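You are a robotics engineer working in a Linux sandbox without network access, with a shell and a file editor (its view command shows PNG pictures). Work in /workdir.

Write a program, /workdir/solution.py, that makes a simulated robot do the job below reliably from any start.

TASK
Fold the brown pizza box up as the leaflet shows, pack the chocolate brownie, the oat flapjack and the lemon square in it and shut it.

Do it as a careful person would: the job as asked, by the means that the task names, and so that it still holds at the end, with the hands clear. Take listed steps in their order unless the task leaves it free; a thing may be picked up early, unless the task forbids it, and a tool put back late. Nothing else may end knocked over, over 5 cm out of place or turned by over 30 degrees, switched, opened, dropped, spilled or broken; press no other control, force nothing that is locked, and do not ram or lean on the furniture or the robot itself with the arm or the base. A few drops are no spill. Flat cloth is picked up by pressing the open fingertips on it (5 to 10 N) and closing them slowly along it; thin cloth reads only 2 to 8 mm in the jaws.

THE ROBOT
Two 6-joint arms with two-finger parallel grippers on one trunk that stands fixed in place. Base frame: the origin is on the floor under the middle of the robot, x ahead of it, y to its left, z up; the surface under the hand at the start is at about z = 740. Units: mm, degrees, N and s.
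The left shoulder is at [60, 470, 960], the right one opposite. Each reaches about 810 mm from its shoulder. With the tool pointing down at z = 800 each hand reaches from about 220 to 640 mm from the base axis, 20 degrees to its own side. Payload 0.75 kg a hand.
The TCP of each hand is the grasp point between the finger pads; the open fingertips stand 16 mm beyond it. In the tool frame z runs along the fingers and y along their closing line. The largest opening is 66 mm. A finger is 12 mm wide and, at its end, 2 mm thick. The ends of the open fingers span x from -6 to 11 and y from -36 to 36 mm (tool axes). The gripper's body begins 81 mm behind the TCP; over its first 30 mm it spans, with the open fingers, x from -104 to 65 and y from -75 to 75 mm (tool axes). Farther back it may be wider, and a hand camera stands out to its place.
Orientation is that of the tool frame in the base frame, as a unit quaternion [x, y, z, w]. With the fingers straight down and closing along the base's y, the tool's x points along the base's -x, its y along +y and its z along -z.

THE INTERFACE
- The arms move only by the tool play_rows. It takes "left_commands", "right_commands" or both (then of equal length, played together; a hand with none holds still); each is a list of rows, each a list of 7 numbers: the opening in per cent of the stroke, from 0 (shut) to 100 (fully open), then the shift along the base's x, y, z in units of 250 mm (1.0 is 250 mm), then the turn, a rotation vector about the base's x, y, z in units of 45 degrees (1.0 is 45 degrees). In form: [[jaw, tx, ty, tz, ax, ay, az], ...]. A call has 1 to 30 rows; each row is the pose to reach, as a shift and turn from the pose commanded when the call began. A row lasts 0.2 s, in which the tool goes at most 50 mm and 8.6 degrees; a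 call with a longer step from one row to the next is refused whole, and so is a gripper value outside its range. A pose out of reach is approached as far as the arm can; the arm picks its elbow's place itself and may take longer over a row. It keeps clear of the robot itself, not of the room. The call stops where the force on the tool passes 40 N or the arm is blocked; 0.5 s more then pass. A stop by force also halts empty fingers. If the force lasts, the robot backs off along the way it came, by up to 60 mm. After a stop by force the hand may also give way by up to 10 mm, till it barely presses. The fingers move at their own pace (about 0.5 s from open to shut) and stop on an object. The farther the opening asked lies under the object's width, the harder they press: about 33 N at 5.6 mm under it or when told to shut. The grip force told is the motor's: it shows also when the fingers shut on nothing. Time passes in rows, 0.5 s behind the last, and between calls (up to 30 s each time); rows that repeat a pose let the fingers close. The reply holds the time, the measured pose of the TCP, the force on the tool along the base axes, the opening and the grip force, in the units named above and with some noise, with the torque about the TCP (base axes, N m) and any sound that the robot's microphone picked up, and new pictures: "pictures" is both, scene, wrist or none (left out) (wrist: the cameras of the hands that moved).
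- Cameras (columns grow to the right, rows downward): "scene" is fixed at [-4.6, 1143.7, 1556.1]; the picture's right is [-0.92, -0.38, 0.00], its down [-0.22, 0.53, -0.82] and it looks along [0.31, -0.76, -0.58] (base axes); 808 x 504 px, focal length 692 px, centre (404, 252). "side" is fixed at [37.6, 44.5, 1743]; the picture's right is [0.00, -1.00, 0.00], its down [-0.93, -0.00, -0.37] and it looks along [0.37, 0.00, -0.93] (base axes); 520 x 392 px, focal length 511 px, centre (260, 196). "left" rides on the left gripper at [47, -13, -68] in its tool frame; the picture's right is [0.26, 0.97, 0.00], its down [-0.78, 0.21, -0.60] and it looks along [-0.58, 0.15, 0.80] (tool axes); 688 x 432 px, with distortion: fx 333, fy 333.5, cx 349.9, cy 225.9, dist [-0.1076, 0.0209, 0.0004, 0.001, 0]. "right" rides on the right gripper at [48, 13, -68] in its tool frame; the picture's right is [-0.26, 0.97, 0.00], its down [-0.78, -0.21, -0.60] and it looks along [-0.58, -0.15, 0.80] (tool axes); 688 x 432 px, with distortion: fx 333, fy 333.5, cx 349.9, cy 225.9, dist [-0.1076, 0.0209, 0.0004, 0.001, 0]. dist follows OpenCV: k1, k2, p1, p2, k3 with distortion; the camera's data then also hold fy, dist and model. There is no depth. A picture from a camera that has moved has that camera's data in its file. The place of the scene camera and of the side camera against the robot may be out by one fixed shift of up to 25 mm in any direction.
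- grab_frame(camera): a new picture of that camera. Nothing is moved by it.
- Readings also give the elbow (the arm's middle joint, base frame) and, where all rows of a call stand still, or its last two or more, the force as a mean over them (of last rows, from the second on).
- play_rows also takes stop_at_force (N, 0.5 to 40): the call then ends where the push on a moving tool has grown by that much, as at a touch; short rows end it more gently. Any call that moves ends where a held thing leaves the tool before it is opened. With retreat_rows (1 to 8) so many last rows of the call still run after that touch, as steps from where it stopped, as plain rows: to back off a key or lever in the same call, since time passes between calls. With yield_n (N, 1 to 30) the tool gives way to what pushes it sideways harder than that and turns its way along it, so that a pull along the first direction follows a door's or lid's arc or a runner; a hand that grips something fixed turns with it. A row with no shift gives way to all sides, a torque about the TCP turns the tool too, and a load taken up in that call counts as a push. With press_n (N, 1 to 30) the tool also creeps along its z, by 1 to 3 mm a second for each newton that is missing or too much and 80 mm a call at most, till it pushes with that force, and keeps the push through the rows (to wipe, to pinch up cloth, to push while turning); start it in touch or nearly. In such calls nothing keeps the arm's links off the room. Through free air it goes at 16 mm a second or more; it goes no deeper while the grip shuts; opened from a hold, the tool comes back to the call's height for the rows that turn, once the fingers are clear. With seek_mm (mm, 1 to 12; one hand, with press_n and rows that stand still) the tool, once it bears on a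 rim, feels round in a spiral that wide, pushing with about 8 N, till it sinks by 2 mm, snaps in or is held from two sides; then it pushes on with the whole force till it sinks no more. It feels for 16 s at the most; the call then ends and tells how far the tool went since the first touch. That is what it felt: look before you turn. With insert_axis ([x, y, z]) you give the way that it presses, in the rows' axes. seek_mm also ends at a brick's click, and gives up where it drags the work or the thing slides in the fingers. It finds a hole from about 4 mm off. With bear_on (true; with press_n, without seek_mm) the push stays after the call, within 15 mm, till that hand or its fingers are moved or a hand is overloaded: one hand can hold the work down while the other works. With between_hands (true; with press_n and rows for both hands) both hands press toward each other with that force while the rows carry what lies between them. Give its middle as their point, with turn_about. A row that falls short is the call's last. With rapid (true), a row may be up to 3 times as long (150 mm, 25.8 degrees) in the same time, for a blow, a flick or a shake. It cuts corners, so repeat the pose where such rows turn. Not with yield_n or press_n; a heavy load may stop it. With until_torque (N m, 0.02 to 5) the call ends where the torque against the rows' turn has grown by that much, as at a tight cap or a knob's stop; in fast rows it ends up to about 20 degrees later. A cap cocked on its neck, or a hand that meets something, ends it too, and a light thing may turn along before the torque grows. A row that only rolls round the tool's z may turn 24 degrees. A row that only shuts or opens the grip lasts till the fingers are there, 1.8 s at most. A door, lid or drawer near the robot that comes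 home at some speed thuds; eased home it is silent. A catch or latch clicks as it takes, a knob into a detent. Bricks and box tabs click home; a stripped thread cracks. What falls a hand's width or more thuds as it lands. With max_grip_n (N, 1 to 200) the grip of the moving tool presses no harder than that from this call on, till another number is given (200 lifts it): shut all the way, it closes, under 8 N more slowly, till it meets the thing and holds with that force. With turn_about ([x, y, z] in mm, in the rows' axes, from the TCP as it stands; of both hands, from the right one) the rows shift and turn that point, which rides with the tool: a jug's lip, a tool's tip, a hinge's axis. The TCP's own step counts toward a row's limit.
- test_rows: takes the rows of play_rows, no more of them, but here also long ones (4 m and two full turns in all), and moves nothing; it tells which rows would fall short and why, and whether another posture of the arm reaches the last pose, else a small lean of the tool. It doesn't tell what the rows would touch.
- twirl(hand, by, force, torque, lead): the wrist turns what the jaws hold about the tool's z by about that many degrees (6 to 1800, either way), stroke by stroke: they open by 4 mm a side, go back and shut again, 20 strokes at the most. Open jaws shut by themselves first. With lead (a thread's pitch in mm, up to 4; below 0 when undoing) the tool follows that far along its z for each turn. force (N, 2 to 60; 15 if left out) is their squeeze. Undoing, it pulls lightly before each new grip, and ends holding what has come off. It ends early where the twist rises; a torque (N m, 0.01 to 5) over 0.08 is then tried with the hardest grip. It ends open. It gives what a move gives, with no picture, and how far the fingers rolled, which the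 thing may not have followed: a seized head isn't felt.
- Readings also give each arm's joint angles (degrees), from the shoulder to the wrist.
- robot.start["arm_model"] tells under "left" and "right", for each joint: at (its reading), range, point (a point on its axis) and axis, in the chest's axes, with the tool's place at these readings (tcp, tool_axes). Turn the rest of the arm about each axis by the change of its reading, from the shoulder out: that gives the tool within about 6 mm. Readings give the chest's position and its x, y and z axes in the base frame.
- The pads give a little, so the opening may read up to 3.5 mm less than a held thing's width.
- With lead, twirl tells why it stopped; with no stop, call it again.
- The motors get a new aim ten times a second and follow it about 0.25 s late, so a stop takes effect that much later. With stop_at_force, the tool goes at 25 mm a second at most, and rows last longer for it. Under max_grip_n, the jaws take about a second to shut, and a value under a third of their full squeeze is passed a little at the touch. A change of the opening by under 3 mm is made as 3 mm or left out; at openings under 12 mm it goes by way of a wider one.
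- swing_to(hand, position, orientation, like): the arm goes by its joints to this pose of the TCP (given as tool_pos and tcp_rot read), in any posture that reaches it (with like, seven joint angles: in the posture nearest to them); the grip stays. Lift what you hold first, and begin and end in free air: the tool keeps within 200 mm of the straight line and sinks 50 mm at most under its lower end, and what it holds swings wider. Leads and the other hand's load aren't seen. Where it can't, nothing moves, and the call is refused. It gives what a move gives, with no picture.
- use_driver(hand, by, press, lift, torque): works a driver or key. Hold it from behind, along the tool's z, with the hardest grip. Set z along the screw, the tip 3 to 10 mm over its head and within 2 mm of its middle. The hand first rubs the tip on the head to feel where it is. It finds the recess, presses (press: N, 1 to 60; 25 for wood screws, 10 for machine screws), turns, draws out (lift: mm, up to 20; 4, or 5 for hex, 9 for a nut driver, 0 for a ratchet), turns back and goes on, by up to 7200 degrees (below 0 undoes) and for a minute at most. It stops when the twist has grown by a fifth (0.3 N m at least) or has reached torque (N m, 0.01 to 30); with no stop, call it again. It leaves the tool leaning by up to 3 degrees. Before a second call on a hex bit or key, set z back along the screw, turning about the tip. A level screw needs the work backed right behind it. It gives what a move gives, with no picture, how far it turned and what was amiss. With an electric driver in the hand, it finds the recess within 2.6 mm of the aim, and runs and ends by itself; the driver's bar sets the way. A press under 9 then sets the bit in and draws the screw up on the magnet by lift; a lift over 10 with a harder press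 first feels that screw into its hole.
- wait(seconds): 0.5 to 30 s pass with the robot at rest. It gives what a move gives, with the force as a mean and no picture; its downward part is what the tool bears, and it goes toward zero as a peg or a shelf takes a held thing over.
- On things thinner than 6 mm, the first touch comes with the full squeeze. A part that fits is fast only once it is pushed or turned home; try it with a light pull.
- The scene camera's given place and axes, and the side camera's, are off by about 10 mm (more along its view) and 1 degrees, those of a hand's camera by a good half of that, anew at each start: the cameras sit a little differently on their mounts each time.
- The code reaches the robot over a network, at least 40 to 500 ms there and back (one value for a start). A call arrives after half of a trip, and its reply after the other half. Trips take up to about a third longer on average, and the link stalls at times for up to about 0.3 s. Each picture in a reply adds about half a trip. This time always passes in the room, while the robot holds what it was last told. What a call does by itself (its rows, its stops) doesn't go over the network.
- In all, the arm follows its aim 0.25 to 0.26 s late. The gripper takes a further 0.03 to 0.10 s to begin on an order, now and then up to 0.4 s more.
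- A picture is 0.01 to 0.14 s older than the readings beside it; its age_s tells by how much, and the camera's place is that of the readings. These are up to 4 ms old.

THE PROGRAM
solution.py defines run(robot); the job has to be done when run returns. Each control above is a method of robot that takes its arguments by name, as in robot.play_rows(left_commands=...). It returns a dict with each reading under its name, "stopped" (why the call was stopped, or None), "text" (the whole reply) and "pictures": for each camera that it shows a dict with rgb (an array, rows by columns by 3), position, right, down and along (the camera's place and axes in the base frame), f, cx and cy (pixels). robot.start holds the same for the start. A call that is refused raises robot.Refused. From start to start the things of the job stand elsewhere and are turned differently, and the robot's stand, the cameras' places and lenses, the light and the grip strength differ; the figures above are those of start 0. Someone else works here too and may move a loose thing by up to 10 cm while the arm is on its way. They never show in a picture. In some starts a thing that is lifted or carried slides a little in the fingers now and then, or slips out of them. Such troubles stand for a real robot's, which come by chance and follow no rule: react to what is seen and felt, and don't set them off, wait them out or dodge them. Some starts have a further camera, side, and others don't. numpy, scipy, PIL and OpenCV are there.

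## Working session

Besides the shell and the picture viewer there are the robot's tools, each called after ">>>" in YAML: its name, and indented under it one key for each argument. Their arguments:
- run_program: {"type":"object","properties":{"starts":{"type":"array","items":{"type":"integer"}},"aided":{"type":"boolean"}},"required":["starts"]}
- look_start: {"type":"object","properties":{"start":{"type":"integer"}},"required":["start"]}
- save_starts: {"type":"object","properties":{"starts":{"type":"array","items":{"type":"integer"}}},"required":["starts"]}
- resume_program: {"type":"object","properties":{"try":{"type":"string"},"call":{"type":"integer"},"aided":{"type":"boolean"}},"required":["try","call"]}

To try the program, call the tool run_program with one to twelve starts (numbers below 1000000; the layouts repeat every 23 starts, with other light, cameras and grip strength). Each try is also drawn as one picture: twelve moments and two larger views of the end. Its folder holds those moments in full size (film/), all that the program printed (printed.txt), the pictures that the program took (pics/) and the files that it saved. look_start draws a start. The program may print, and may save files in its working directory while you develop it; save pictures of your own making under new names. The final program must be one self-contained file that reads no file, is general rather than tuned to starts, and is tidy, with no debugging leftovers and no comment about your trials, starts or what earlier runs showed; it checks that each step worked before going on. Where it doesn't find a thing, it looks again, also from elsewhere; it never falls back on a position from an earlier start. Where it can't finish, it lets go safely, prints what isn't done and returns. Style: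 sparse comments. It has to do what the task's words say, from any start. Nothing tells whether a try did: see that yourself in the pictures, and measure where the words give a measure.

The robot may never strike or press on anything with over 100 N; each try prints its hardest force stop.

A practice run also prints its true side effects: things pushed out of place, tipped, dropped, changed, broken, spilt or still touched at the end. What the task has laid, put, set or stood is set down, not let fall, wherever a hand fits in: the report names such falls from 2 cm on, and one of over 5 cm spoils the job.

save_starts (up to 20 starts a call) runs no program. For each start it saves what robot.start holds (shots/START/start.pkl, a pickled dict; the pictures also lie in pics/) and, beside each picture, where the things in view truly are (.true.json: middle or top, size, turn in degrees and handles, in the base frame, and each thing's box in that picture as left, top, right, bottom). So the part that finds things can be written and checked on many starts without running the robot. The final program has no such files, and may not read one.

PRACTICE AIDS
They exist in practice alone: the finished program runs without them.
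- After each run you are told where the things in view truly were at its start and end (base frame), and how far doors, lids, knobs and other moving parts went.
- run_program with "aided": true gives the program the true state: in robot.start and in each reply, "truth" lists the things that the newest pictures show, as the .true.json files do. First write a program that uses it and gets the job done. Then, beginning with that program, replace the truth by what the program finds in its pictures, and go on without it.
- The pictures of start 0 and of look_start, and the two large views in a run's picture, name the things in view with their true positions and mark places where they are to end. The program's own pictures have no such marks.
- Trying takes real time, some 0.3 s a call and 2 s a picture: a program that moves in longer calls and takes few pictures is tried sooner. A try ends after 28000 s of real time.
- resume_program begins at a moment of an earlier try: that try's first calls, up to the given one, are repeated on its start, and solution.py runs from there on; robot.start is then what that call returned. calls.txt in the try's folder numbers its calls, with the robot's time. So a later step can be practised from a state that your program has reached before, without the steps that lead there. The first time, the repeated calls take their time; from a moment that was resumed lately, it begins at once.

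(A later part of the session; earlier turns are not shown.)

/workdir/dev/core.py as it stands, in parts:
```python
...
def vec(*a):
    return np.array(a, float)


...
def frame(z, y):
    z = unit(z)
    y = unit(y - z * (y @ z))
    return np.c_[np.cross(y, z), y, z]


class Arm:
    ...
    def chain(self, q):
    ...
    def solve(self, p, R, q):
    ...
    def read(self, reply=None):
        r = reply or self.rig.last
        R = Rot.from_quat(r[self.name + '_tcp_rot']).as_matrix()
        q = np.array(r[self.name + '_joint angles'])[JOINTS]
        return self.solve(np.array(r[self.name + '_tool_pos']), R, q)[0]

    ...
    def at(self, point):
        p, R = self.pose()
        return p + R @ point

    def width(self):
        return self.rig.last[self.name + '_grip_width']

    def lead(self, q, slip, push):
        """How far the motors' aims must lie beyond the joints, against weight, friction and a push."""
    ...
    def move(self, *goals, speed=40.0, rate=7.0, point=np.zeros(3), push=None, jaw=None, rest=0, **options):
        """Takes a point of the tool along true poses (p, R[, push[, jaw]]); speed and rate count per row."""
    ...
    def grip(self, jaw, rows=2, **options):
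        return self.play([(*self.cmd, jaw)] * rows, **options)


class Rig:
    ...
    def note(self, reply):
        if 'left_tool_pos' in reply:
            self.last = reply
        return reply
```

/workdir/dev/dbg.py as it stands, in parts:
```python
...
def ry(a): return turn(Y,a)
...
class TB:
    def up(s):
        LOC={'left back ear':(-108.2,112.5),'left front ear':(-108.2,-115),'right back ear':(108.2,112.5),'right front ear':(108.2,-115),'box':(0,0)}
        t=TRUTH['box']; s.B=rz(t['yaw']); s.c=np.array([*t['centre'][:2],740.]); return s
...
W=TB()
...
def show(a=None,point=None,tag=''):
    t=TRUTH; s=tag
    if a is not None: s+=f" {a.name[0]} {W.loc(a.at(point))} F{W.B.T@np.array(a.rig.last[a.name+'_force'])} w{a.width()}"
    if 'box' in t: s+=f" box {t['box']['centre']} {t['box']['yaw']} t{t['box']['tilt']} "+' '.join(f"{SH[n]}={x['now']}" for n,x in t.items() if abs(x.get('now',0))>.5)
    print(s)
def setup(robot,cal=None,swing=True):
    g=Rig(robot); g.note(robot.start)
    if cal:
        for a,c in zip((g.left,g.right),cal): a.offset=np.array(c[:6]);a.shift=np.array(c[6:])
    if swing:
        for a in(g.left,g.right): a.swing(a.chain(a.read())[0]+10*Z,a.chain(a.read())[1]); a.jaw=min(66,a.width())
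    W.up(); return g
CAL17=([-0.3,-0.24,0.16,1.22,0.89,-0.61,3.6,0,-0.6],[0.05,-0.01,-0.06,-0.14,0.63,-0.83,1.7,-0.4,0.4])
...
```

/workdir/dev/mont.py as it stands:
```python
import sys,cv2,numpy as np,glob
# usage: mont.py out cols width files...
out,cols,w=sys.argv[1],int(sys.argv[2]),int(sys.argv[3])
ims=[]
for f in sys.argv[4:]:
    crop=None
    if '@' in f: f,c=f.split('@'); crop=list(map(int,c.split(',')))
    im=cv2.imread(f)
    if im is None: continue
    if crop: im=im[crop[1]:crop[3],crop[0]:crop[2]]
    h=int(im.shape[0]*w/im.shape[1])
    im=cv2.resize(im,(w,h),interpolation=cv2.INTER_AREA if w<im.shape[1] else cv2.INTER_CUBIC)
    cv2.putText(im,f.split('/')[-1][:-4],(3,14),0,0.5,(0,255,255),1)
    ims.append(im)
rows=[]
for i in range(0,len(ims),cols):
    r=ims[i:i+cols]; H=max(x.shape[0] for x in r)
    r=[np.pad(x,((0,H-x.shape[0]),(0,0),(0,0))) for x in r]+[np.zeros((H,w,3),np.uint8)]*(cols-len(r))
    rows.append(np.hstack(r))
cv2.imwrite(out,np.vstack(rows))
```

```bash
cd /workdir/dev; cat > an6.py <<'E'
from core import *
import pickle
np.set_printoptions(precision=2,suppress=True,linewidth=200)
class Rb: pass
D=[]
for run in('007_start13','008_start17'):
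    L=pickle.load(open(f'/workdir/runs/{run}/log.pkl','rb'));rb=Rb();rb.start=L[0];g=Rig(rb)
    for i,r in enumerate(L[1:-1],1):
        if 'qc' in r: a=getattr(g,r['cmd'][0]);q=a.read(r);qc=r['qc']
        elif 'cmds' in r and i>5 and i<len(L)-1: a=g.left;q=a.read(r);qc=a.solve(*L[i+1]['cmds']['left'],q)[0]
        else: continue
        p,R,P,A=a.chain(q);dq=qc-q-a.lead(q,0,np.zeros(3))
        D.append((dq,np.cross(A,p-P)/1000,A,np.array(r.get(a.name+'_mean force',r[a.name+'_force'])),np.array(r[a.name+'_wrist_torque'])))
from scipy.optimize import least_squares
for lam in(0.01,.1,.3,1):
  for mode in('v','w'):
    def res(x):
        o=[]
        for dq,Jv,A,F,T in D:
            t=-x[:6]*dq
            if mode=='v': f=np.linalg.pinv(Jv)@t; m=np.linalg.pinv(A)@(t-Jv@f)
            else:
                J=np.c_[Jv,A];w=np.linalg.solve(J.T@J+np.diag([0,0,0,1,1,1])*lam*10,J.T@t);f,m=w[:3],w[3:]
            o+=[f-F,(m-T)*15]
        return np.concatenate(o)
    if mode=='v' and lam>.01: continue
    s=least_squares(res,np.ones(6),loss='soft_l1');print(mode,lam,s.x,res(s.x).reshape(-1,6).std(0))
E
python3 an6.py
```

```text
v 0.01 [0.18 2.02 2.22 0.17 2.   0.  ] [3.46 3.86 3.58 2.82 2.62 1.17]
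w 0.01 [ 0.08  0.32 -0.17  0.13  0.3  -0.03] [5.4  5.15 6.5  2.21 2.46 0.76]
w 0.1 [0.37 1.59 0.46 0.46 1.   0.13] [4.11 4.17 4.25 2.8  2.95 0.72]
w 0.3 [0.87 2.19 2.75 0.86 2.77 0.4 ] [3.07 3.43 3.19 2.56 2.85 0.79]
w 1 [1.   2.23 4.34 1.67 4.26 0.93] [2.96 3.37 2.99 1.97 2.36 0.61]
```

```bash
cd /workdir; ls; ls dev runs; cat dev/core.py; cat dev/dbg.py; cat dev/e5.py
```

```text
dev
pics
runs
shots
solution.py
start0
tmp
dev:
an1.py
an2.py
an3.py
an4.py
an5.py
an6.py
base0.py
core.py
dbg.py
e1.py
e2.py
e3.py
e4.py
e5.py
kin.py
mont.py
pnp0.py
templ.py
util.py

runs:
003_start0
004_start15
005_start17
006_start13
006_start15
006_start17
007_start13
007_start2
008_start17
import numpy as np
import cv2
from scipy.spatial.transform import Rotation as Rot

X, Y, Z = np.eye(3)
TABLE = 740.0
JOINTS = [0, 1, 3, 4, 5, 6]
STIFF = np.array([2.5, 4.6, 5.0, 0.6, 0.7, 0.2])


class Trouble(Exception):
    pass


def vec(*a):
    return np.array(a, float)


def unit(v):
    return np.asarray(v, float) / np.linalg.norm(v)


def spin(w):
    return cv2.Rodrigues(np.radians(np.asarray(w, float)))[0]


def turn(axis, deg):
    return spin(unit(axis) * deg)


def rotvec(R):
    return Rot.from_matrix(R).as_rotvec(degrees=True)


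def frame(z, y):
    z = unit(z)
    y = unit(y - z * (y @ z))
    return np.c_[np.cross(y, z), y, z]


class Arm:
    def __init__(self, rig, name):
        self.rig, self.name = rig, name
        start = rig.robot.start
        m = start['arm_model'][name]
        chest = vec(0, 0, round(start['chest position'][2], -1))
        self.q0 = np.array(m['at'])[JOINTS]
        self.range = np.array(m['range'])[JOINTS]
        self.points = np.array(m['point'])[JOINTS] + chest
        self.axes = np.array([unit(a) for a in np.array(m['axis'])[JOINTS]])
        self.p0 = np.array(m['tcp']) + chest
        self.R0 = Rot.from_matrix(np.array(m['tool_axes']).T).as_matrix()
        self.offset, self.shift = np.zeros(6), np.zeros(3)
        self.jaw = 66.0
        self.slip = np.zeros(6)
        self.push = np.zeros(3)
        self.cmd = None
        self.aim = None

    def chain(self, q):
        R, t = np.eye(3), np.zeros(3)
        P, A = np.zeros((6, 3)), np.zeros((6, 3))
        for i in range(6):
            P[i], A[i] = R @ self.points[i] + t, R @ self.axes[i]
            Q = spin(A[i] * (q[i] - self.q0[i]))
            R, t = Q @ R, Q @ (t - P[i]) + P[i]
        return R @ self.p0 + t, R @ self.R0, P, A

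    def solve(self, p, R, q):
        q = np.array(q, float)
        for _ in range(30):
            p1, R1, P, A = self.chain(q)
            e = np.r_[p - p1, 3.5 * rotvec(R @ R1.T)]
            if np.abs(e).max() < 0.02:
                break
            J = np.r_[np.cross(A, p1 - P).T * np.pi / 180, 3.5 * A.T]
            d = J.T @ np.linalg.solve(J @ J.T + 0.002 * np.eye(6), e)
            q = np.clip(q + d * min(1, 25 / np.abs(d).max()), *self.range.T)
        return q, np.linalg.norm(e)

    def read(self, reply=None):
        r = reply or self.rig.last
        R = Rot.from_quat(r[self.name + '_tcp_rot']).as_matrix()
        q = np.array(r[self.name + '_joint angles'])[JOINTS]
        return self.solve(np.array(r[self.name + '_tool_pos']), R, q)[0]

    def pose(self):
        p, R, _, _ = self.chain(self.read() + self.offset)
        return p + self.shift, R

    def at(self, point):
        p, R = self.pose()
        return p + R @ point

    def width(self):
        return self.rig.last[self.name + '_grip_width']

    def lead(self, q, slip, push):
        """How far the motors' aims must lie beyond the joints, against weight, friction and a push."""
        p, R, P, A = self.chain(q)
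        mass = p - 110 * R[:, 2]
        sag = np.zeros(6)
        sag[1] = (np.cross(A[1], mass - P[1])[2] + np.cross(A[1], P[2] - P[1])[2]) / 800
        sag[2] = np.cross(A[2], mass - P[2])[2] / 600
        friction = vec(0.14, 0.05 + 0.75 * abs(sag[1]), 0.37, 0.2, 0.2, 0.17)
        return sag + friction * slip + np.cross(A, p + 16 * R[:, 2] - P) @ push / 1000 / STIFF

    def swing(self, p, R):
        self.rig.note(self.rig.robot.swing_to(hand=self.name, position=list(p), orientation=list(Rot.from_matrix(R).as_quat())))
        self.cmd = p, R
        self.aim = self.pose()
        self.slip, self.push = np.zeros(6), np.zeros(3)

    def move(self, *goals, speed=40.0, rate=7.0, point=np.zeros(3), push=None, jaw=None, rest=0, **options):
        """Takes a point of the tool along true poses (p, R[, push[, jaw]]); speed and rate count per row."""
        p, R = self.aim
        p, f = p + R @ point, self.push
        jaw = self.jaw if jaw is None else jaw
        steps = []
        for goal in goals:
            p1, R1 = goal[0], R if goal[1] is None else goal[1]
            f1 = goal[2] if len(goal) > 2 else np.zeros(3) if push is None else push
            j0, jaw = jaw, goal[3] if len(goal) > 3 else jaw
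            w = rotvec(R1 @ R.T)
            n = int(np.ceil(max(1e-3, np.linalg.norm(p1 - p) / speed, np.linalg.norm(p1 - R1 @ point - p + R @ point) / 40,
                                np.linalg.norm(w) / rate, np.linalg.norm(f1 - f) / 2.5)))
            for t in np.arange(1, n + 1) / n:
                Rt = spin(w * t) @ R
                steps.append((p + (p1 - p) * t - Rt @ point, Rt, f + (f1 - f) * t, j0 + (jaw - j0) * t))
            p, R, f = p1, R1, f1
        q = self.read() + self.offset
        poses = []
        for pt, Rt, ft, jt in steps + steps[-1:] * rest:
            q1, miss = self.solve(pt - self.shift, Rt, q)
            if miss > 2:
                raise Trouble(f'the {self.name} hand cannot reach {pt.round()}')
            self.slip = np.clip(self.slip + (q1 - q) / 0.15, -1, 1)
            q = q1
            poses.append((*self.chain(q - self.offset + self.lead(q, self.slip, ft))[:2], jt))
        self.aim, self.push = steps[-1][:2], f
        return self.play(poses, **options)

    def play(self, poses, pictures='none', **options):
        p, R = self.cmd
        rows = []
        for p1, R1, jaw in poses:
            w = rotvec(R1 @ R.T)
            n = int(np.ceil(max(1e-3, np.linalg.norm(p1 - p) / 49, np.linalg.norm(w) / 8.4)))
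            rows += [(p + (p1 - p) * k / n, spin(w * k / n) @ R, jaw) for k in range(1, n + 1)]
            p, R = p1, R1
        for i in range(0, len(rows), 30):
            p, R = self.cmd
            part = rows[i:i + 30]
            commands = [[float(np.clip(j / 0.66, 0, 100)), *((a - p) / 250), *(rotvec(B @ R.T) / 45)] for a, B, j in part]
            reply = self.rig.note(self.rig.robot.play_rows(
                **{self.name + '_commands': commands}, pictures=pictures if i + 30 >= len(rows) else 'none', **options))
            self.cmd, self.jaw = part[-1][:2], part[-1][2]
            short = [v for k, v in reply.items() if 'out of reach' in k]
            if reply['stopped'] or short:
                raise Trouble(f'the {self.name} hand was stopped: {reply["stopped"] or short[0]}')
        return reply

    def grip(self, jaw, rows=2, **options):
        return self.play([(*self.cmd, jaw)] * rows, **options)


class Rig:
    def __init__(self, robot):
        self.robot, self.last = robot, robot.start
        self.left, self.right = Arm(self, 'left'), Arm(self, 'right')

    def note(self, reply):
        if 'left_tool_pos' in reply:
            self.last = reply
        return reply
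import pickle
np.set_printoptions(suppress=True, precision=1, linewidth=200)
LOG=[]; TRUTH={}
_note=Rig.note
def note(s,r):
    LOG.append(dict(r,cmds={a.name:a.cmd for a in(s.left,s.right)}))
    for x in r.get('truth') or []: TRUTH[x['name'].replace('brown pizza ','').replace('box ','')]=x
    for k in r:
        if 'sound' in k or 'heard' in k: print('!!',k,r[k])
    return _note(s,r)
Rig.note=note
def rx(a): return turn(X,a)
def ry(a): return turn(Y,a)
def rz(a): return turn(Z,a)
DOWN=np.diag([-1.,1,-1])
class TB:
    def up(s):
        LOC={'left back ear':(-108.2,112.5),'left front ear':(-108.2,-115),'right back ear':(108.2,112.5),'right front ear':(108.2,-115),'box':(0,0)}
        t=TRUTH['box']; s.B=rz(t['yaw']); s.c=np.array([*t['centre'][:2],740.]); return s
    def __call__(s,*p): return s.c+s.B@np.array(p,float)
    def loc(s,p): return s.B.T@(p-s.c)
W=TB()
SH={'left side':'LS','right side':'RS','front wall':'FW','wall top':'WT','inner wall':'IW','back wall':'BW','lid':'LID','lid flap':'FL','left lid wing':'LW','right lid wing':'RW','left front ear':'LFE','right front ear':'RFE','left back ear':'LBE','right back ear':'RBE'}
def show(a=None,point=None,tag=''):
    t=TRUTH; s=tag
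    if a is not None: s+=f" {a.name[0]} {W.loc(a.at(point))} F{W.B.T@np.array(a.rig.last[a.name+'_force'])} w{a.width()}"
    if 'box' in t: s+=f" box {t['box']['centre']} {t['box']['yaw']} t{t['box']['tilt']} "+' '.join(f"{SH[n]}={x['now']}" for n,x in t.items() if abs(x.get('now',0))>.5)
    print(s)
def setup(robot,cal=None,swing=True):
    g=Rig(robot); g.note(robot.start)
    if cal:
        for a,c in zip((g.left,g.right),cal): a.offset=np.array(c[:6]);a.shift=np.array(c[6:])
    if swing:
        for a in(g.left,g.right): a.swing(a.chain(a.read())[0]+10*Z,a.chain(a.read())[1]); a.jaw=min(66,a.width())
    W.up(); return g
CAL17=([-0.3,-0.24,0.16,1.22,0.89,-0.61,3.6,0,-0.6],[0.05,-0.01,-0.06,-0.14,0.63,-0.83,1.7,-0.4,0.4])
def guard(f):
    def run(robot):
        try: f(robot)
        except Trouble as e: print('TROUBLE',e)
        finally: pickle.dump(LOG,open('log.pkl','wb'))
    return run
@guard
def run(robot):
    g=setup(robot,CAL17); L,R=g.left,g.right
    tip=vec(3.5,0,16)
    # stiffness: press on the bare table
    P=vec(400,480,740)
    L.move((P+60*Z,DOWN),point=tip,jaw=0); L.move((P+8*Z,DOWN),point=tip,speed=15); show(L,tip)
    L.move((P,DOWN),point=tip,speed=5); show(L,tip)
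    for f in ([0,0,-8],[0,0,-16],[0,4,-16],[0,8,-16],[0,0,-16],[0,-4,-16],[0,-8,-16],[4,0,-16],[8,0,-16],[-4,0,-16],[-8,0,-16],[0,0,0]):
        r=L.move((P,DOWN),point=tip,push=vec(*f),rest=2); q=L.read(); qc,_=L.solve(*L.cmd,q); p,_,PP,A=L.chain(q)
        F=np.array(r['left_mean force']); tau=-(np.cross(A,p-PP)@F/1000+A@r['left_wrist_torque'])
        print(f,L.at(tip)-P,F,'dq',(qc-q).round(2).tolist(),'tau',tau.round(2).tolist())
    L.move((P+100*Z,DOWN),point=tip)
    Rr=frame([0.15,0.5,-.85],-X)
    R.move((W(10,-70,80),Rr),point=tip,jaw=0); R.move((W(10,-70,10),Rr),point=tip,speed=15); show(R,tip)
    R.move((W(10,-70,3),Rr),point=tip,speed=5); R.move((W(10,-70,3),Rr),point=tip,push=-20*Z);show(R,tip)
    f=vec(3.5,-33,16)
    for tilt,pre in((20,3),(20,6),(45,3),(45,6),(45,10)):
        Rl=W.B@ry(-tilt)@frame(-Z,X); n=W.B@X
        L.move((W(-142,60,50),Rl),point=f,jaw=66); L.move((W(-142,60,6),Rl),point=f,speed=12,pictures='wrist');W.up();show(L,f,f'{tilt} {pre}')
        L.move((W(-140,60,0),Rl),(W(-132,60,0),Rl),point=f,speed=3,push=-2*Z);show(L,f)
        L.move((W(-132,60,0),Rl),point=f,push=pre*n-Z,pictures='wrist');show(L,f)
        for a in(5,12,25):
            t=np.radians(a);L.move((W(-84-48*np.cos(t),60,48*np.sin(t)),Rl),point=f,speed=2,push=pre*n,pictures='wrist');show(L,f)
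        if TRUTH['left side']['now']>10: break
        L.move((W(-142,60,50),Rl),point=f)
    for a in(40,60,80,90,105,120):
        t=np.radians(a);L.move((W(-84-38*np.cos(t),60,38*np.sin(t)),Rl),point=f,speed=4,pictures='wrist');show(L,f)
        if a in(60,90,120):
            t=np.radians(a-45);L.move((W(-84-38*np.cos(t),60,38*np.sin(t)),Rl),point=f,speed=6,pictures='both');show(L,f,'back')
    L.move((W(-130,60,100),Rl),point=f,pictures='both');show(L,f)
    g.note(robot.wait(seconds=20));g.note(robot.grab_frame(camera='left'));show()
```

View /workdir/start0/pics/000_scene.png

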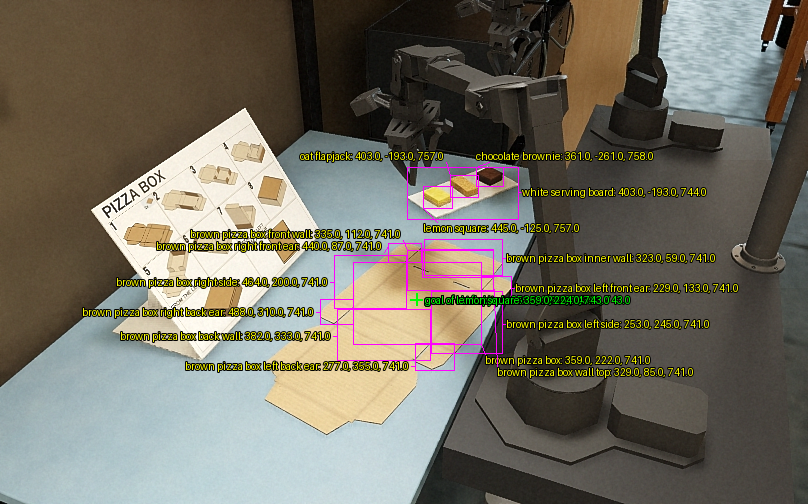

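```bash
cd /workdir/dev; sed -i 's/STIFF = np.array.*/STIFF = np.array([1.2, 4.6, 6.0, 1.2, 2.0, 0.5])/' core.py
cat > e6.py <<'E'
@guard
def run(robot):
    g=setup(robot,CAL17); L,R=g.left,g.right
    tip=vec(3.5,0,16)
    Rr=frame([0.15,0.5,-.85],-X)
    R.move((W(10,-70,80),Rr),point=tip,jaw=0); R.move((W(10,-70,10),Rr),point=tip,speed=15); show(R,tip)
    R.move((W(10,-70,3),Rr),point=tip,speed=5); R.move((W(10,-70,3),Rr),point=tip,push=-12*Z);show(R,tip)
    f=vec(3.5,-33,16)
    for tilt,pre in((20,3),(20,6),(45,3),(45,6),(45,10)):
        Rl=W.B@ry(-tilt)@frame(-Z,X); n=W.B@X
        L.move((W(-142,60,50),Rl),point=f,jaw=66); L.move((W(-142,60,6),Rl),point=f,speed=12,pictures='wrist');W.up();show(L,f,f'{tilt} {pre}')
        L.move((W(-140,60,0),Rl),(W(-132,60,0),Rl),point=f,speed=3,push=-2*Z);show(L,f)
        L.move((W(-132,60,0),Rl),point=f,push=pre*n-Z,pictures='wrist');show(L,f)
        for a in(5,12,25):
            t=np.radians(a);L.move((W(-84-48*np.cos(t),60,48*np.sin(t)),Rl),point=f,speed=2,push=pre*n,pictures='wrist');show(L,f)
        if TRUTH['left side']['now']>10: break
        L.move((W(-142,60,50),Rl),point=f)
    for a in(40,60,80,90,105,120):
        t=np.radians(a);L.move((W(-84-38*np.cos(t),60,38*np.sin(t)),Rl),point=f,speed=4,pictures='wrist');show(L,f)
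        if a in(60,90,120):
            t=np.radians(a-45);L.move((W(-84-38*np.cos(t),60,38*np.sin(t)),Rl),point=f,speed=6,pictures='both');show(L,f,'back')
    L.move((W(-130,60,100),Rl),point=f,pictures='both');show(L,f)
    g.note(robot.wait(seconds=20));g.note(robot.grab_frame(camera='left'));show()
E
cat core.py dbg.py e6.py > ../solution.py
```

```text
(no output)
```

>>> run_program:
  starts: [17]
  aided: true

```text
start 17: the program ran to its end; ended at 106 s after 58 calls; force stops 0; side effects: bake box is still touched; picture: runs/009_start17/film.png
truly, at the start (base frame, mm): brown pizza box middle [465.0, 60.0, 741.0], turned -6.0 degrees; chocolate brownie middle [407.0, -283.0, 758.0], turned -52.0 degrees; brown pizza box inside top [465.0, 62.0, 743.0], turned -6.0 degrees; oat flapjack middle [476.0, -241.0, 757.0], turned -62.0 degrees; lemon square middle [544.0, -199.0, 757.0], turned -55.0 degrees; brown pizza box left side middle [357.0, 70.0, 741.0], turned to 0.0 degrees (shut 90.0, open 0.0); white serving board middle [476.0, -241.0, 744.0], turned -58.0 degrees; brown pizza box inner wall middle [449.0, -107.0, 741.0], turned to 0.0 degrees (shut 90.0, open 0.0); brown pizza box left back ear middle [368.0, 183.0, 741.0], turned to 0.0 degrees (shut 90.0, open 0.0); brown pizza box wall top middle [451.0, -80.0, 741.0], turned to -0.0 degrees (shut 90.0, open 0.0); brown pizza box left front ear middle [346.0, -44.0, 741.0], turned to -0.0 degrees (shut 90.0, open 0.0); brown pizza box front wall middle [454.0, -53.0, 741.0], turned to -0.0 degrees (shut 90.0, open 0.0); brown pizza box back wall middle [476.0, 173.0, 741.0], turned to -0.0 degrees (shut 90.0, open 0.0); brown pizza box left lid wing middle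 [389.0, 293.0, 741.0], turned to 0.0 degrees (shut 90.0, open 0.0); brown pizza box right front ear middle [561.0, -65.0, 741.0], turned to -0.0 degrees (shut 90.0, open 0.0); brown pizza box lid middle [486.0, 280.0, 741.0], turned to 0.0 degrees (shut 90.0, open 0.0)
truly, at the end (base frame, mm): brown pizza box middle [478.0, 63.0, 741.0], turned -11.0 degrees; chocolate brownie middle [407.0, -283.0, 758.0], turned -52.0 degrees; brown pizza box inside top [479.0, 65.0, 743.0], turned -11.0 degrees; oat flapjack middle [476.0, -241.0, 757.0], turned -62.0 degrees; lemon square middle [544.0, -199.0, 757.0], turned -55.0 degrees; brown pizza box front wall middle [457.0, -48.0, 742.0], turned to 0.0 degrees (shut 90.0, open 0.0); brown pizza box wall top middle [452.0, -75.0, 742.0], turned to -0.0 degrees (shut 90.0, open 0.0); brown pizza box inner wall middle [446.0, -102.0, 742.0], turned to -0.0 degrees (shut 90.0, open 0.0); brown pizza box right front ear middle [563.0, -71.0, 742.0], turned to 0.0 degrees (shut 90.0, open 0.0); brown pizza box left front ear middle [350.0, -29.0, 742.0], turned to 0.0 degrees (shut 90.0, open 0.0); brown pizza box right side middle [585.0, 42.0, 742.0], turned to 0.0 degrees (shut 90.0, open 0.0); brown pizza box left side middle [372.0, 84.0, 742.0], turned to 0.0 degrees (shut 90.0, open 0.0); brown pizza box left back ear middle [394.0, 194.0, 742.0], turned to 0.0 degrees (shut 90.0, open 0.0); brown pizza box back wall middle [500.0, 174.0, 741.0], turned to -0.0 degrees (shut 90.0, open 0.0); brown pizza box right back ear middle [606.0, 153.0, 742.0], turned to 0.0 degrees (shut 90.0, open 0.0); brown pizza box left lid wing middle [425.0, 302.0, 742.0], turned to 0.0 degrees (shut 90.0, open 0.0)
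truly, parts that move: brown pizza box left side turns from 90 (shut) to 0 (open) degrees: 0 at the start, 0 to 0.4 on the way, 0 at the end; brown pizza box inner wall turns from 90 (shut) to 0 (open) degrees: 0 at the start, 0 to 0 on the way, -0 at the end; brown pizza box left back ear turns from 90 (shut) to 0 (open) degrees: 0 at the start, 0 to 0 on the way, 0 at the end; brown pizza box wall top turns from 90 (shut) to 0 (open) degrees: -0 at the start, -0 to -0 on the way, -0 at the end; brown pizza box left front ear turns from 90 (shut) to 0 (open) degrees: -0 at the start, -0 to -0 on the way, 0 at the end; brown pizza box front wall turns from 90 (shut) to 0 (open) degrees: -0 at the start, -0 to -0 on the way, 0 at the end; brown pizza box back wall turns from 90 (shut) to 0 (open) degrees: -0 at the start, -0 to -0 on the way, -0 at the end; brown pizza box left lid wing turns from 90 (shut) to 0 (open) degrees: 0 at the start, 0 to 0 on the way, 0 at the end
  67.1   19.9] F[-0.7  0.9 -6.8] w66.0 box [472.0, 63.0, 741.0] -8.0 t0 
45 3 l [-149.3   55.6    4.2] F[-3.   5.1  3.7] w66.0 box [472.0, 63.0, 741.0] -8.0 t0 
 l [-142.1   53.8    1.4] F[-16.2  10.9  18.7] w65.3 box [472.0, 63.0, 741.0] -8.0 t0 
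 l [-139.7   52.7    1.3] F[-15.2   6.6  16.6] w65.7 box [472.0, 63.0, 741.0] -8.0 t0 
 l [-131.6   62.9    1.9] F[-1.   0.1 -6.6] w66.0 box [472.0, 63.0, 741.0] -8.0 t0 
 l [-128.9   62.1    8.6] F[ 1.3 -2.5 -6.1] w66.0 box [472.0, 63.0, 741.0] -8.0 t0 
 l [-124.5   64.4   19.8] F[-1.6  1.  -5.2] w66.0 box [472.0, 63.0, 741.0] -8.0 t0 
45 6 l [-142.1   61.6    4.3] F[-3.7  4.3  4.2] w66.0 box [472.0, 63.0, 741.0] -8.0 t0 
 l [-139.8   58.8    1.4] F[-16.9  12.8  21.6] w65.3 box [472.0, 63.0, 741.0] -8.0 t0 
 l [-133.9   56.3    1.8] F[-10.5   5.    9.1] w66.0 box [472.0, 63.0, 741.0] -8.0 t0 
 l [-129.5   62.     2.4] F[-2.  -2.6 -6.2] w66.0 box [473.0, 63.0, 741.0] -9.0 t0 
 l [-123.5   65.     9.7] F[ 3.6 -5.7 -5.5] w66.0 box [473.0, 63.0, 741.0] -9.0 t0 
 l [-120.    69.7   19.9] F[-0.4 -0.8 -5.1] w66.0 box [473.0, 63.0, 741.0] -9.0 t0 
45 10 l [-146.1   58.8    4. ] F[-4.6  5.2  5. ] w66.0 box [473.0, 63.0, 741.0] -9.0 t0 
 l [-139.7   56.5    1.3] F[-16.7  11.6  20.9] w65.3 box [473.0, 63.0, 741.0] -9.0 t0 
 l [-123.7   66.4    1.7] F[-8.6  5.3  6.4] w66.0 box [478.0, 63.0, 741.0] -11.0 t0 
 l [-120.2   71.3    4.9] F[ 2.4 -3.6 -6.1] w66.0 box [478.0, 63.0, 741.0] -11.0 t0 
 l [-119.2   71.9   10.4] F[ 2.3 -3.2 -6.1] w66.0 box [478.0, 63.0, 741.0] -11.0 t0 
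 l [-114.1   73.9   21.8] F[-1.9  0.6 -4.5] w66.0 box [478.0, 63.0, 741.0] -11.0 t0 
 l [-114.6   60.4   23.2] F[-5.3  5.2  3.7] w66.0 box [478.0, 63.0, 741.0] -11.0 t0 
 l [-104.9   60.8   30.2] F[-1.2  0.3 -5.1] w66.0 box [478.0, 63.0, 741.0] -11.0 t0 
back l [-120.2   60.4    8.4] F[ 2.  -1.2  2.2] w66.0 box [478.0, 63.0, 741.0] -11.0 t0 
 l [-92.6  59.7  34. ] F[-1.   0.6 -5.2] w66.0 box [478.0, 63.0, 741.0] -11.0 t0 
 l [-84.5  59.5  38.4] F[-4.3  3.3  1.9] w66.0 box [478.0, 63.0, 741.0] -11.0 t0 
back l [-110.1   58.7   26.6] F[ 3.6 -2.6 -0.8] w66.0 box [478.0, 63.0, 741.0] -11.0 t0 
 l [-75.6  60.   34.7] F[-5.2  4.5  2.6] w66.0 box [478.0, 63.0, 741.0] -11.0 t0 
 l [-66.5  60.3  31.6] F[-5.7  5.2  3.9] w66.0 box [478.0, 63.0, 741.0] -11.0 t0 
back l [-94.4  60.1  35.4] F[ 5.9 -6.4 -6.2] w66.0 box [478.0, 63.0, 741.0] -11.0 t0 
 l [-129.9   58.8   99.3] F[ 5.6 -7.2 -4.6] w66.0 box [478.0, 63.0, 741.0] -11.0 t0 
 box [478.0, 63.0, 741.0] -11.0 t0
```

```bash
cd /workdir; head -30 runs/009_start17/printed.txt; ls runs/009_start17/pics | head -50
```

```text
 r [  9.4 -70.3   8.9] F[-2.4 -2.5  3.5] w0.0 box [465.0, 60.0, 741.0] -6.0 t0 
 r [ 11.3 -68.6   5.4] F[-11.1 -12.2  22.5] w0.0 box [466.0, 62.0, 741.0] -5.0 t0 
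20 3 l [-143.1   60.3    5.7] F[ 2.  -1.8  2.6] w66.0 box [467.0, 62.0, 741.0] -5.0 t0 
 l [-142.3   61.3    0.9] F[-17.4  15.7  19.7] w66.0 box [467.0, 62.0, 741.0] -5.0 t0 
 l [-138.2   59.3    0.7] F[-12.9   8.   15. ] w66.0 box [467.0, 62.0, 741.0] -5.0 t0 
 l [-128.8   63.5    3. ] F[-1.5 -1.5 -5.9] w66.0 box [468.0, 62.0, 741.0] -6.0 t0 
 l [-127.3   64.1    8.7] F[-0.1 -0.2 -6.2] w66.0 box [468.0, 63.0, 741.0] -6.0 t0 
 l [-123.6   63.9   18.5] F[-0.4  0.3 -5.7] w66.0 box [468.0, 63.0, 741.0] -6.0 t0 
20 6 l [-144.    56.9    5.2] F[ 0.7 -1.1  3.6] w66.0 box [468.0, 63.0, 741.0] -6.0 t0 
 l [-142.1   58.4    1. ] F[-16.1  11.8  18.1] w66.0 box [468.0, 63.0, 741.0] -6.0 t0 
 l [-136.5   57.1    0.7] F[-14.5   4.7  12.3] w66.0 box [468.0, 63.0, 741.0] -6.0 t0 
 l [-125.8   65.8    2. ] F[-1.8 -0.6 -6.2] w66.0 box [472.0, 63.0, 741.0] -8.0 t0 
 l [-122.8   66.5   10. ] F[-1.   1.5 -5.6] w66.0 box [472.0, 63.0, 741.0] -8.0 t0 
 l [-118.    67.1   19.9] F[-0.7  0.9 -6.8] w66.0 box [472.0, 63.0, 741.0] -8.0 t0 
45 3 l [-149.3   55.6    4.2] F[-3.   5.1  3.7] w66.0 box [472.0, 63.0, 741.0] -8.0 t0 
 l [-142.1   53.8    1.4] F[-16.2  10.9  18.7] w65.3 box [472.0, 63.0, 741.0] -8.0 t0 
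 l [-139.7   52.7    1.3] F[-15.2   6.6  16.6] w65.7 box [472.0, 63.0, 741.0] -8.0 t0 
 l [-131.6   62.9    1.9] F[-1.   0.1 -6.6] w66.0 box [472.0, 63.0, 741.0] -8.0 t0 
 l [-128.9   62.1    8.6] F[ 1.3 -2.5 -6.1] w66.0 box [472.0, 63.0, 741.0] -8.0 t0 
 l [-124.5   64.4   19.8] F[-1.6  1.  -5.2] w66.0 box [472.0, 63.0, 741.0] -8.0 t0 
45 6 l [-142.1   61.6    4.3] F[-3.7  4.3  4.2] w66.0 box [472.0, 63.0, 741.0] -8.0 t0 
 l [-139.8   58.8    1.4] F[-16.9  12.8  21.6] w65.3 box [472.0, 63.0, 741.0] -8.0 t0 
 l [-133.9   56.3    1.8] F[-10.5   5.    9.1] w66.0 box [472.0, 63.0, 741.0] -8.0 t0 
 l [-129.5   62.     2.4] F[-2.  -2.6 -6.2] w66.0 box [473.0, 63.0, 741.0] -9.0 t0 
 l [-123.5   65.     9.7] F[ 3.6 -5.7 -5.5] w66.0 box [473.0, 63.0, 741.0] -9.0 t0 
 l [-120.    69.7   19.9] F[-0.4 -0.8 -5.1] w66.0 box [473.0, 63.0, 741.0] -9.0 t0 
45 10 l [-146.1   58.8    4. ] F[-4.6  5.2  5. ] w66.0 box [473.0, 63.0, 741.0] -9.0 t0 
 l [-139.7   56.5    1.3] F[-16.7  11.6  20.9] w65.3 box [473.0, 63.0, 741.0] -9.0 t0 
 l [-123.7   66.4    1.7] F[-8.6  5.3  6.4] w66.0 box [478.0, 63.0, 741.0] -11.0 t0 
 l [-120.2   71.3    4.9] F[ 2.4 -3.6 -6.1] w66.0 box [478.0, 63.0, 741.0] -11.0 t0 
000_left.json
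000_left.png
000_right.json
000_right.png
000_scene.json
000_scene.png
000_side.json
000_side.png
010_left.json
010_left.png
012_left.json
012_left.png
013_left.json
013_left.png
015_left.json
015_left.png
016_left.json
016_left.png
019_left.json
019_left.png
022_left.json
022_left.png
023_left.json
023_left.png
024_left.json
024_left.png
026_left.json
026_left.png
029_left.json
029_left.png
032_left.json
032_left.png
033_left.json
033_left.png
034_left.json
034_left.png
036_left.json
036_left.png
039_left.json
039_left.png
042_left.json
042_left.png
043_left.json
043_left.png
044_left.json
044_left.png
046_left.json
046_left.png
049_left.json
049_left.png
```

```bash
cd /workdir; python3 dev/mont.py tmp/m.png 3 1500 runs/009_start17/pics/0{32,33,34,42,43,44}_left.png; python3 - <<'E'
import json
t=json.load(open('/workdir/shots/17/pics/000_side.true.json'))
for x in (t if isinstance(t,list) else t['things']): 
    if 'left side' in x['name'] or x['name']=='brown pizza box' or 'flap' in x['name'] or 'inside' in x['name']: print(x)
E
```

```text
{'name': 'brown pizza box', 'centre': [465.0, 60.0, 741.0], 'size': [168.0, 178.0, 3.0], 'yaw': -6.0, 'tilt': 0, 'foot_top_z': [740.0, 743.0], 'box': [217, 189, 298, 270]}
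{'name': 'brown pizza box inside', 'top': [465.0, 62.0, 743.0], 'size': [141.0, 141.0], 'yaw': -6.0}
{'name': 'oat flapjack', 'centre': [476.0, -241.0, 757.0], 'size': [70.0, 34.0, 19.0], 'yaw': -62.0, 'tilt': 0, 'foot_top_z': [748.0, 767.0], 'box': [164, 163, 190, 178]}
{'name': 'brown pizza box left side', 'centre': [357.0, 70.0, 741.0], 'moves': 'turns', 'axis': [0.1, 1.0, 0.0], 'pivot': [381.0, 68.0, 741.0], 'now': 0.0, 'shut_open': [90.0, 0.0], 'box': [256, 178, 307, 227]}
```

View /workdir/tmp/m.png

```text
read_image /workdir/tmp/m.png failed: ret.returncode=1, ret.stderr=b'convert: the picture is 4500x1882 pixels; each side may be at most 4096\n'
```

```bash
cd /workdir; cat dev/mont.py; python3 dev/mont.py tmp/m.png 3 500 runs/009_start17/pics/0{32,33,34,42,43,44}_left.png
```

```text
import sys,cv2,numpy as np,glob
# usage: mont.py out cols width files...
out,cols,w=sys.argv[1],int(sys.argv[2]),int(sys.argv[3])
ims=[]
for f in sys.argv[4:]:
    crop=None
    if '@' in f: f,c=f.split('@'); crop=list(map(int,c.split(',')))
    im=cv2.imread(f)
    if im is None: continue
    if crop: im=im[crop[1]:crop[3],crop[0]:crop[2]]
    h=int(im.shape[0]*w/im.shape[1])
    im=cv2.resize(im,(w,h),interpolation=cv2.INTER_AREA if w<im.shape[1] else cv2.INTER_CUBIC)
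    cv2.putText(im,f.split('/')[-1][:-4],(3,14),0,0.5,(0,255,255),1)
    ims.append(im)
rows=[]
for i in range(0,len(ims),cols):
    r=ims[i:i+cols]; H=max(x.shape[0] for x in r)
    r=[np.pad(x,((0,H-x.shape[0]),(0,0),(0,0))) for x in r]+[np.zeros((H,w,3),np.uint8)]*(cols-len(r))
    rows.append(np.hstack(r))
cv2.imwrite(out,np.vstack(rows))
```

View /workdir/tmp/m.png

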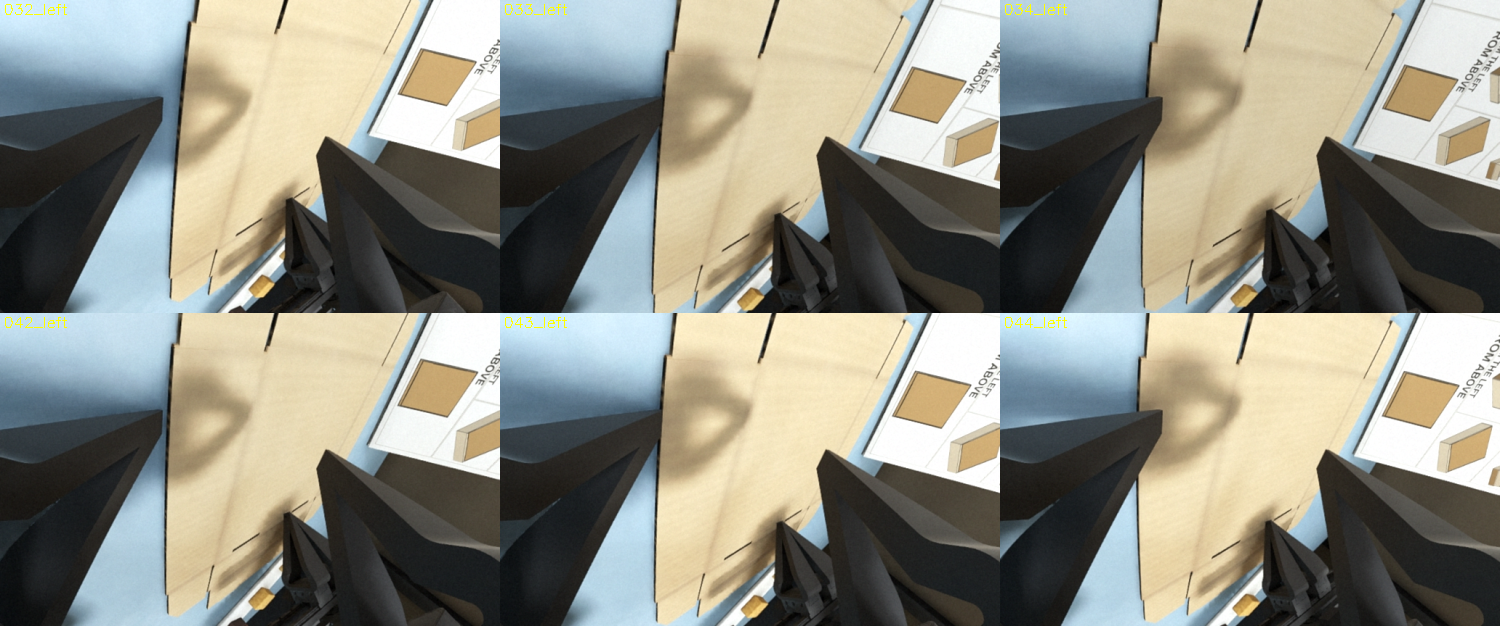

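```bash
cd /workdir/dev
cat > e7.py <<'E'
@guard
def run(robot):
    g=setup(robot,CAL17); L,R=g.left,g.right
    f=vec(3.5,33,16)
    for press,grip in((12,6),(20,12)):
        W.up()
        R0=W.B@frame(-Z,X); Rl=W.B@ry(-2)@frame(-Z,X)
        L.move((W(-72,30,50),Rl),point=f,jaw=66); L.move((W(-72,30,8),Rl),point=f,speed=12,pictures='wrist');show(L,f,f'{press} {grip}')
        L.move((W(-72,30,3),Rl),point=f,speed=3);show(L,f)
        L.move((W(-72,30,3),Rl),point=f,speed=3,push=-press*Z,pictures='wrist');show(L,f)
        r=L.grip(0,rows=1,max_grip_n=grip,pictures='wrist');show(L,f,str(r['left_grasp_force']))
        for a in(4,8,14,22):
            W.up(); f=vec(3.5,L.width()/2,16); p=L.at(f); p[2]=743
            r=L.move((p,W.B@ry(a)@frame(-Z,X)),point=f,rate=2,push=-press*Z,pictures='wrist');show(L,f,f"{a} {r['left_grasp_force']}")
        a=TRUTH['left side']['now']
        L.grip(66,pictures='wrist',max_grip_n=200);show(L,f,'open')
        L.move((L.aim[0]+60*Z,None),pictures='both');show(L,f,'up'); f=vec(3.5,33,16)
        if a>10: break
    g.note(robot.wait(seconds=20));g.note(robot.grab_frame(camera='left'));show()
E
cat core.py dbg.py e7.py > ../solution.py
```

```text
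(no output)
```

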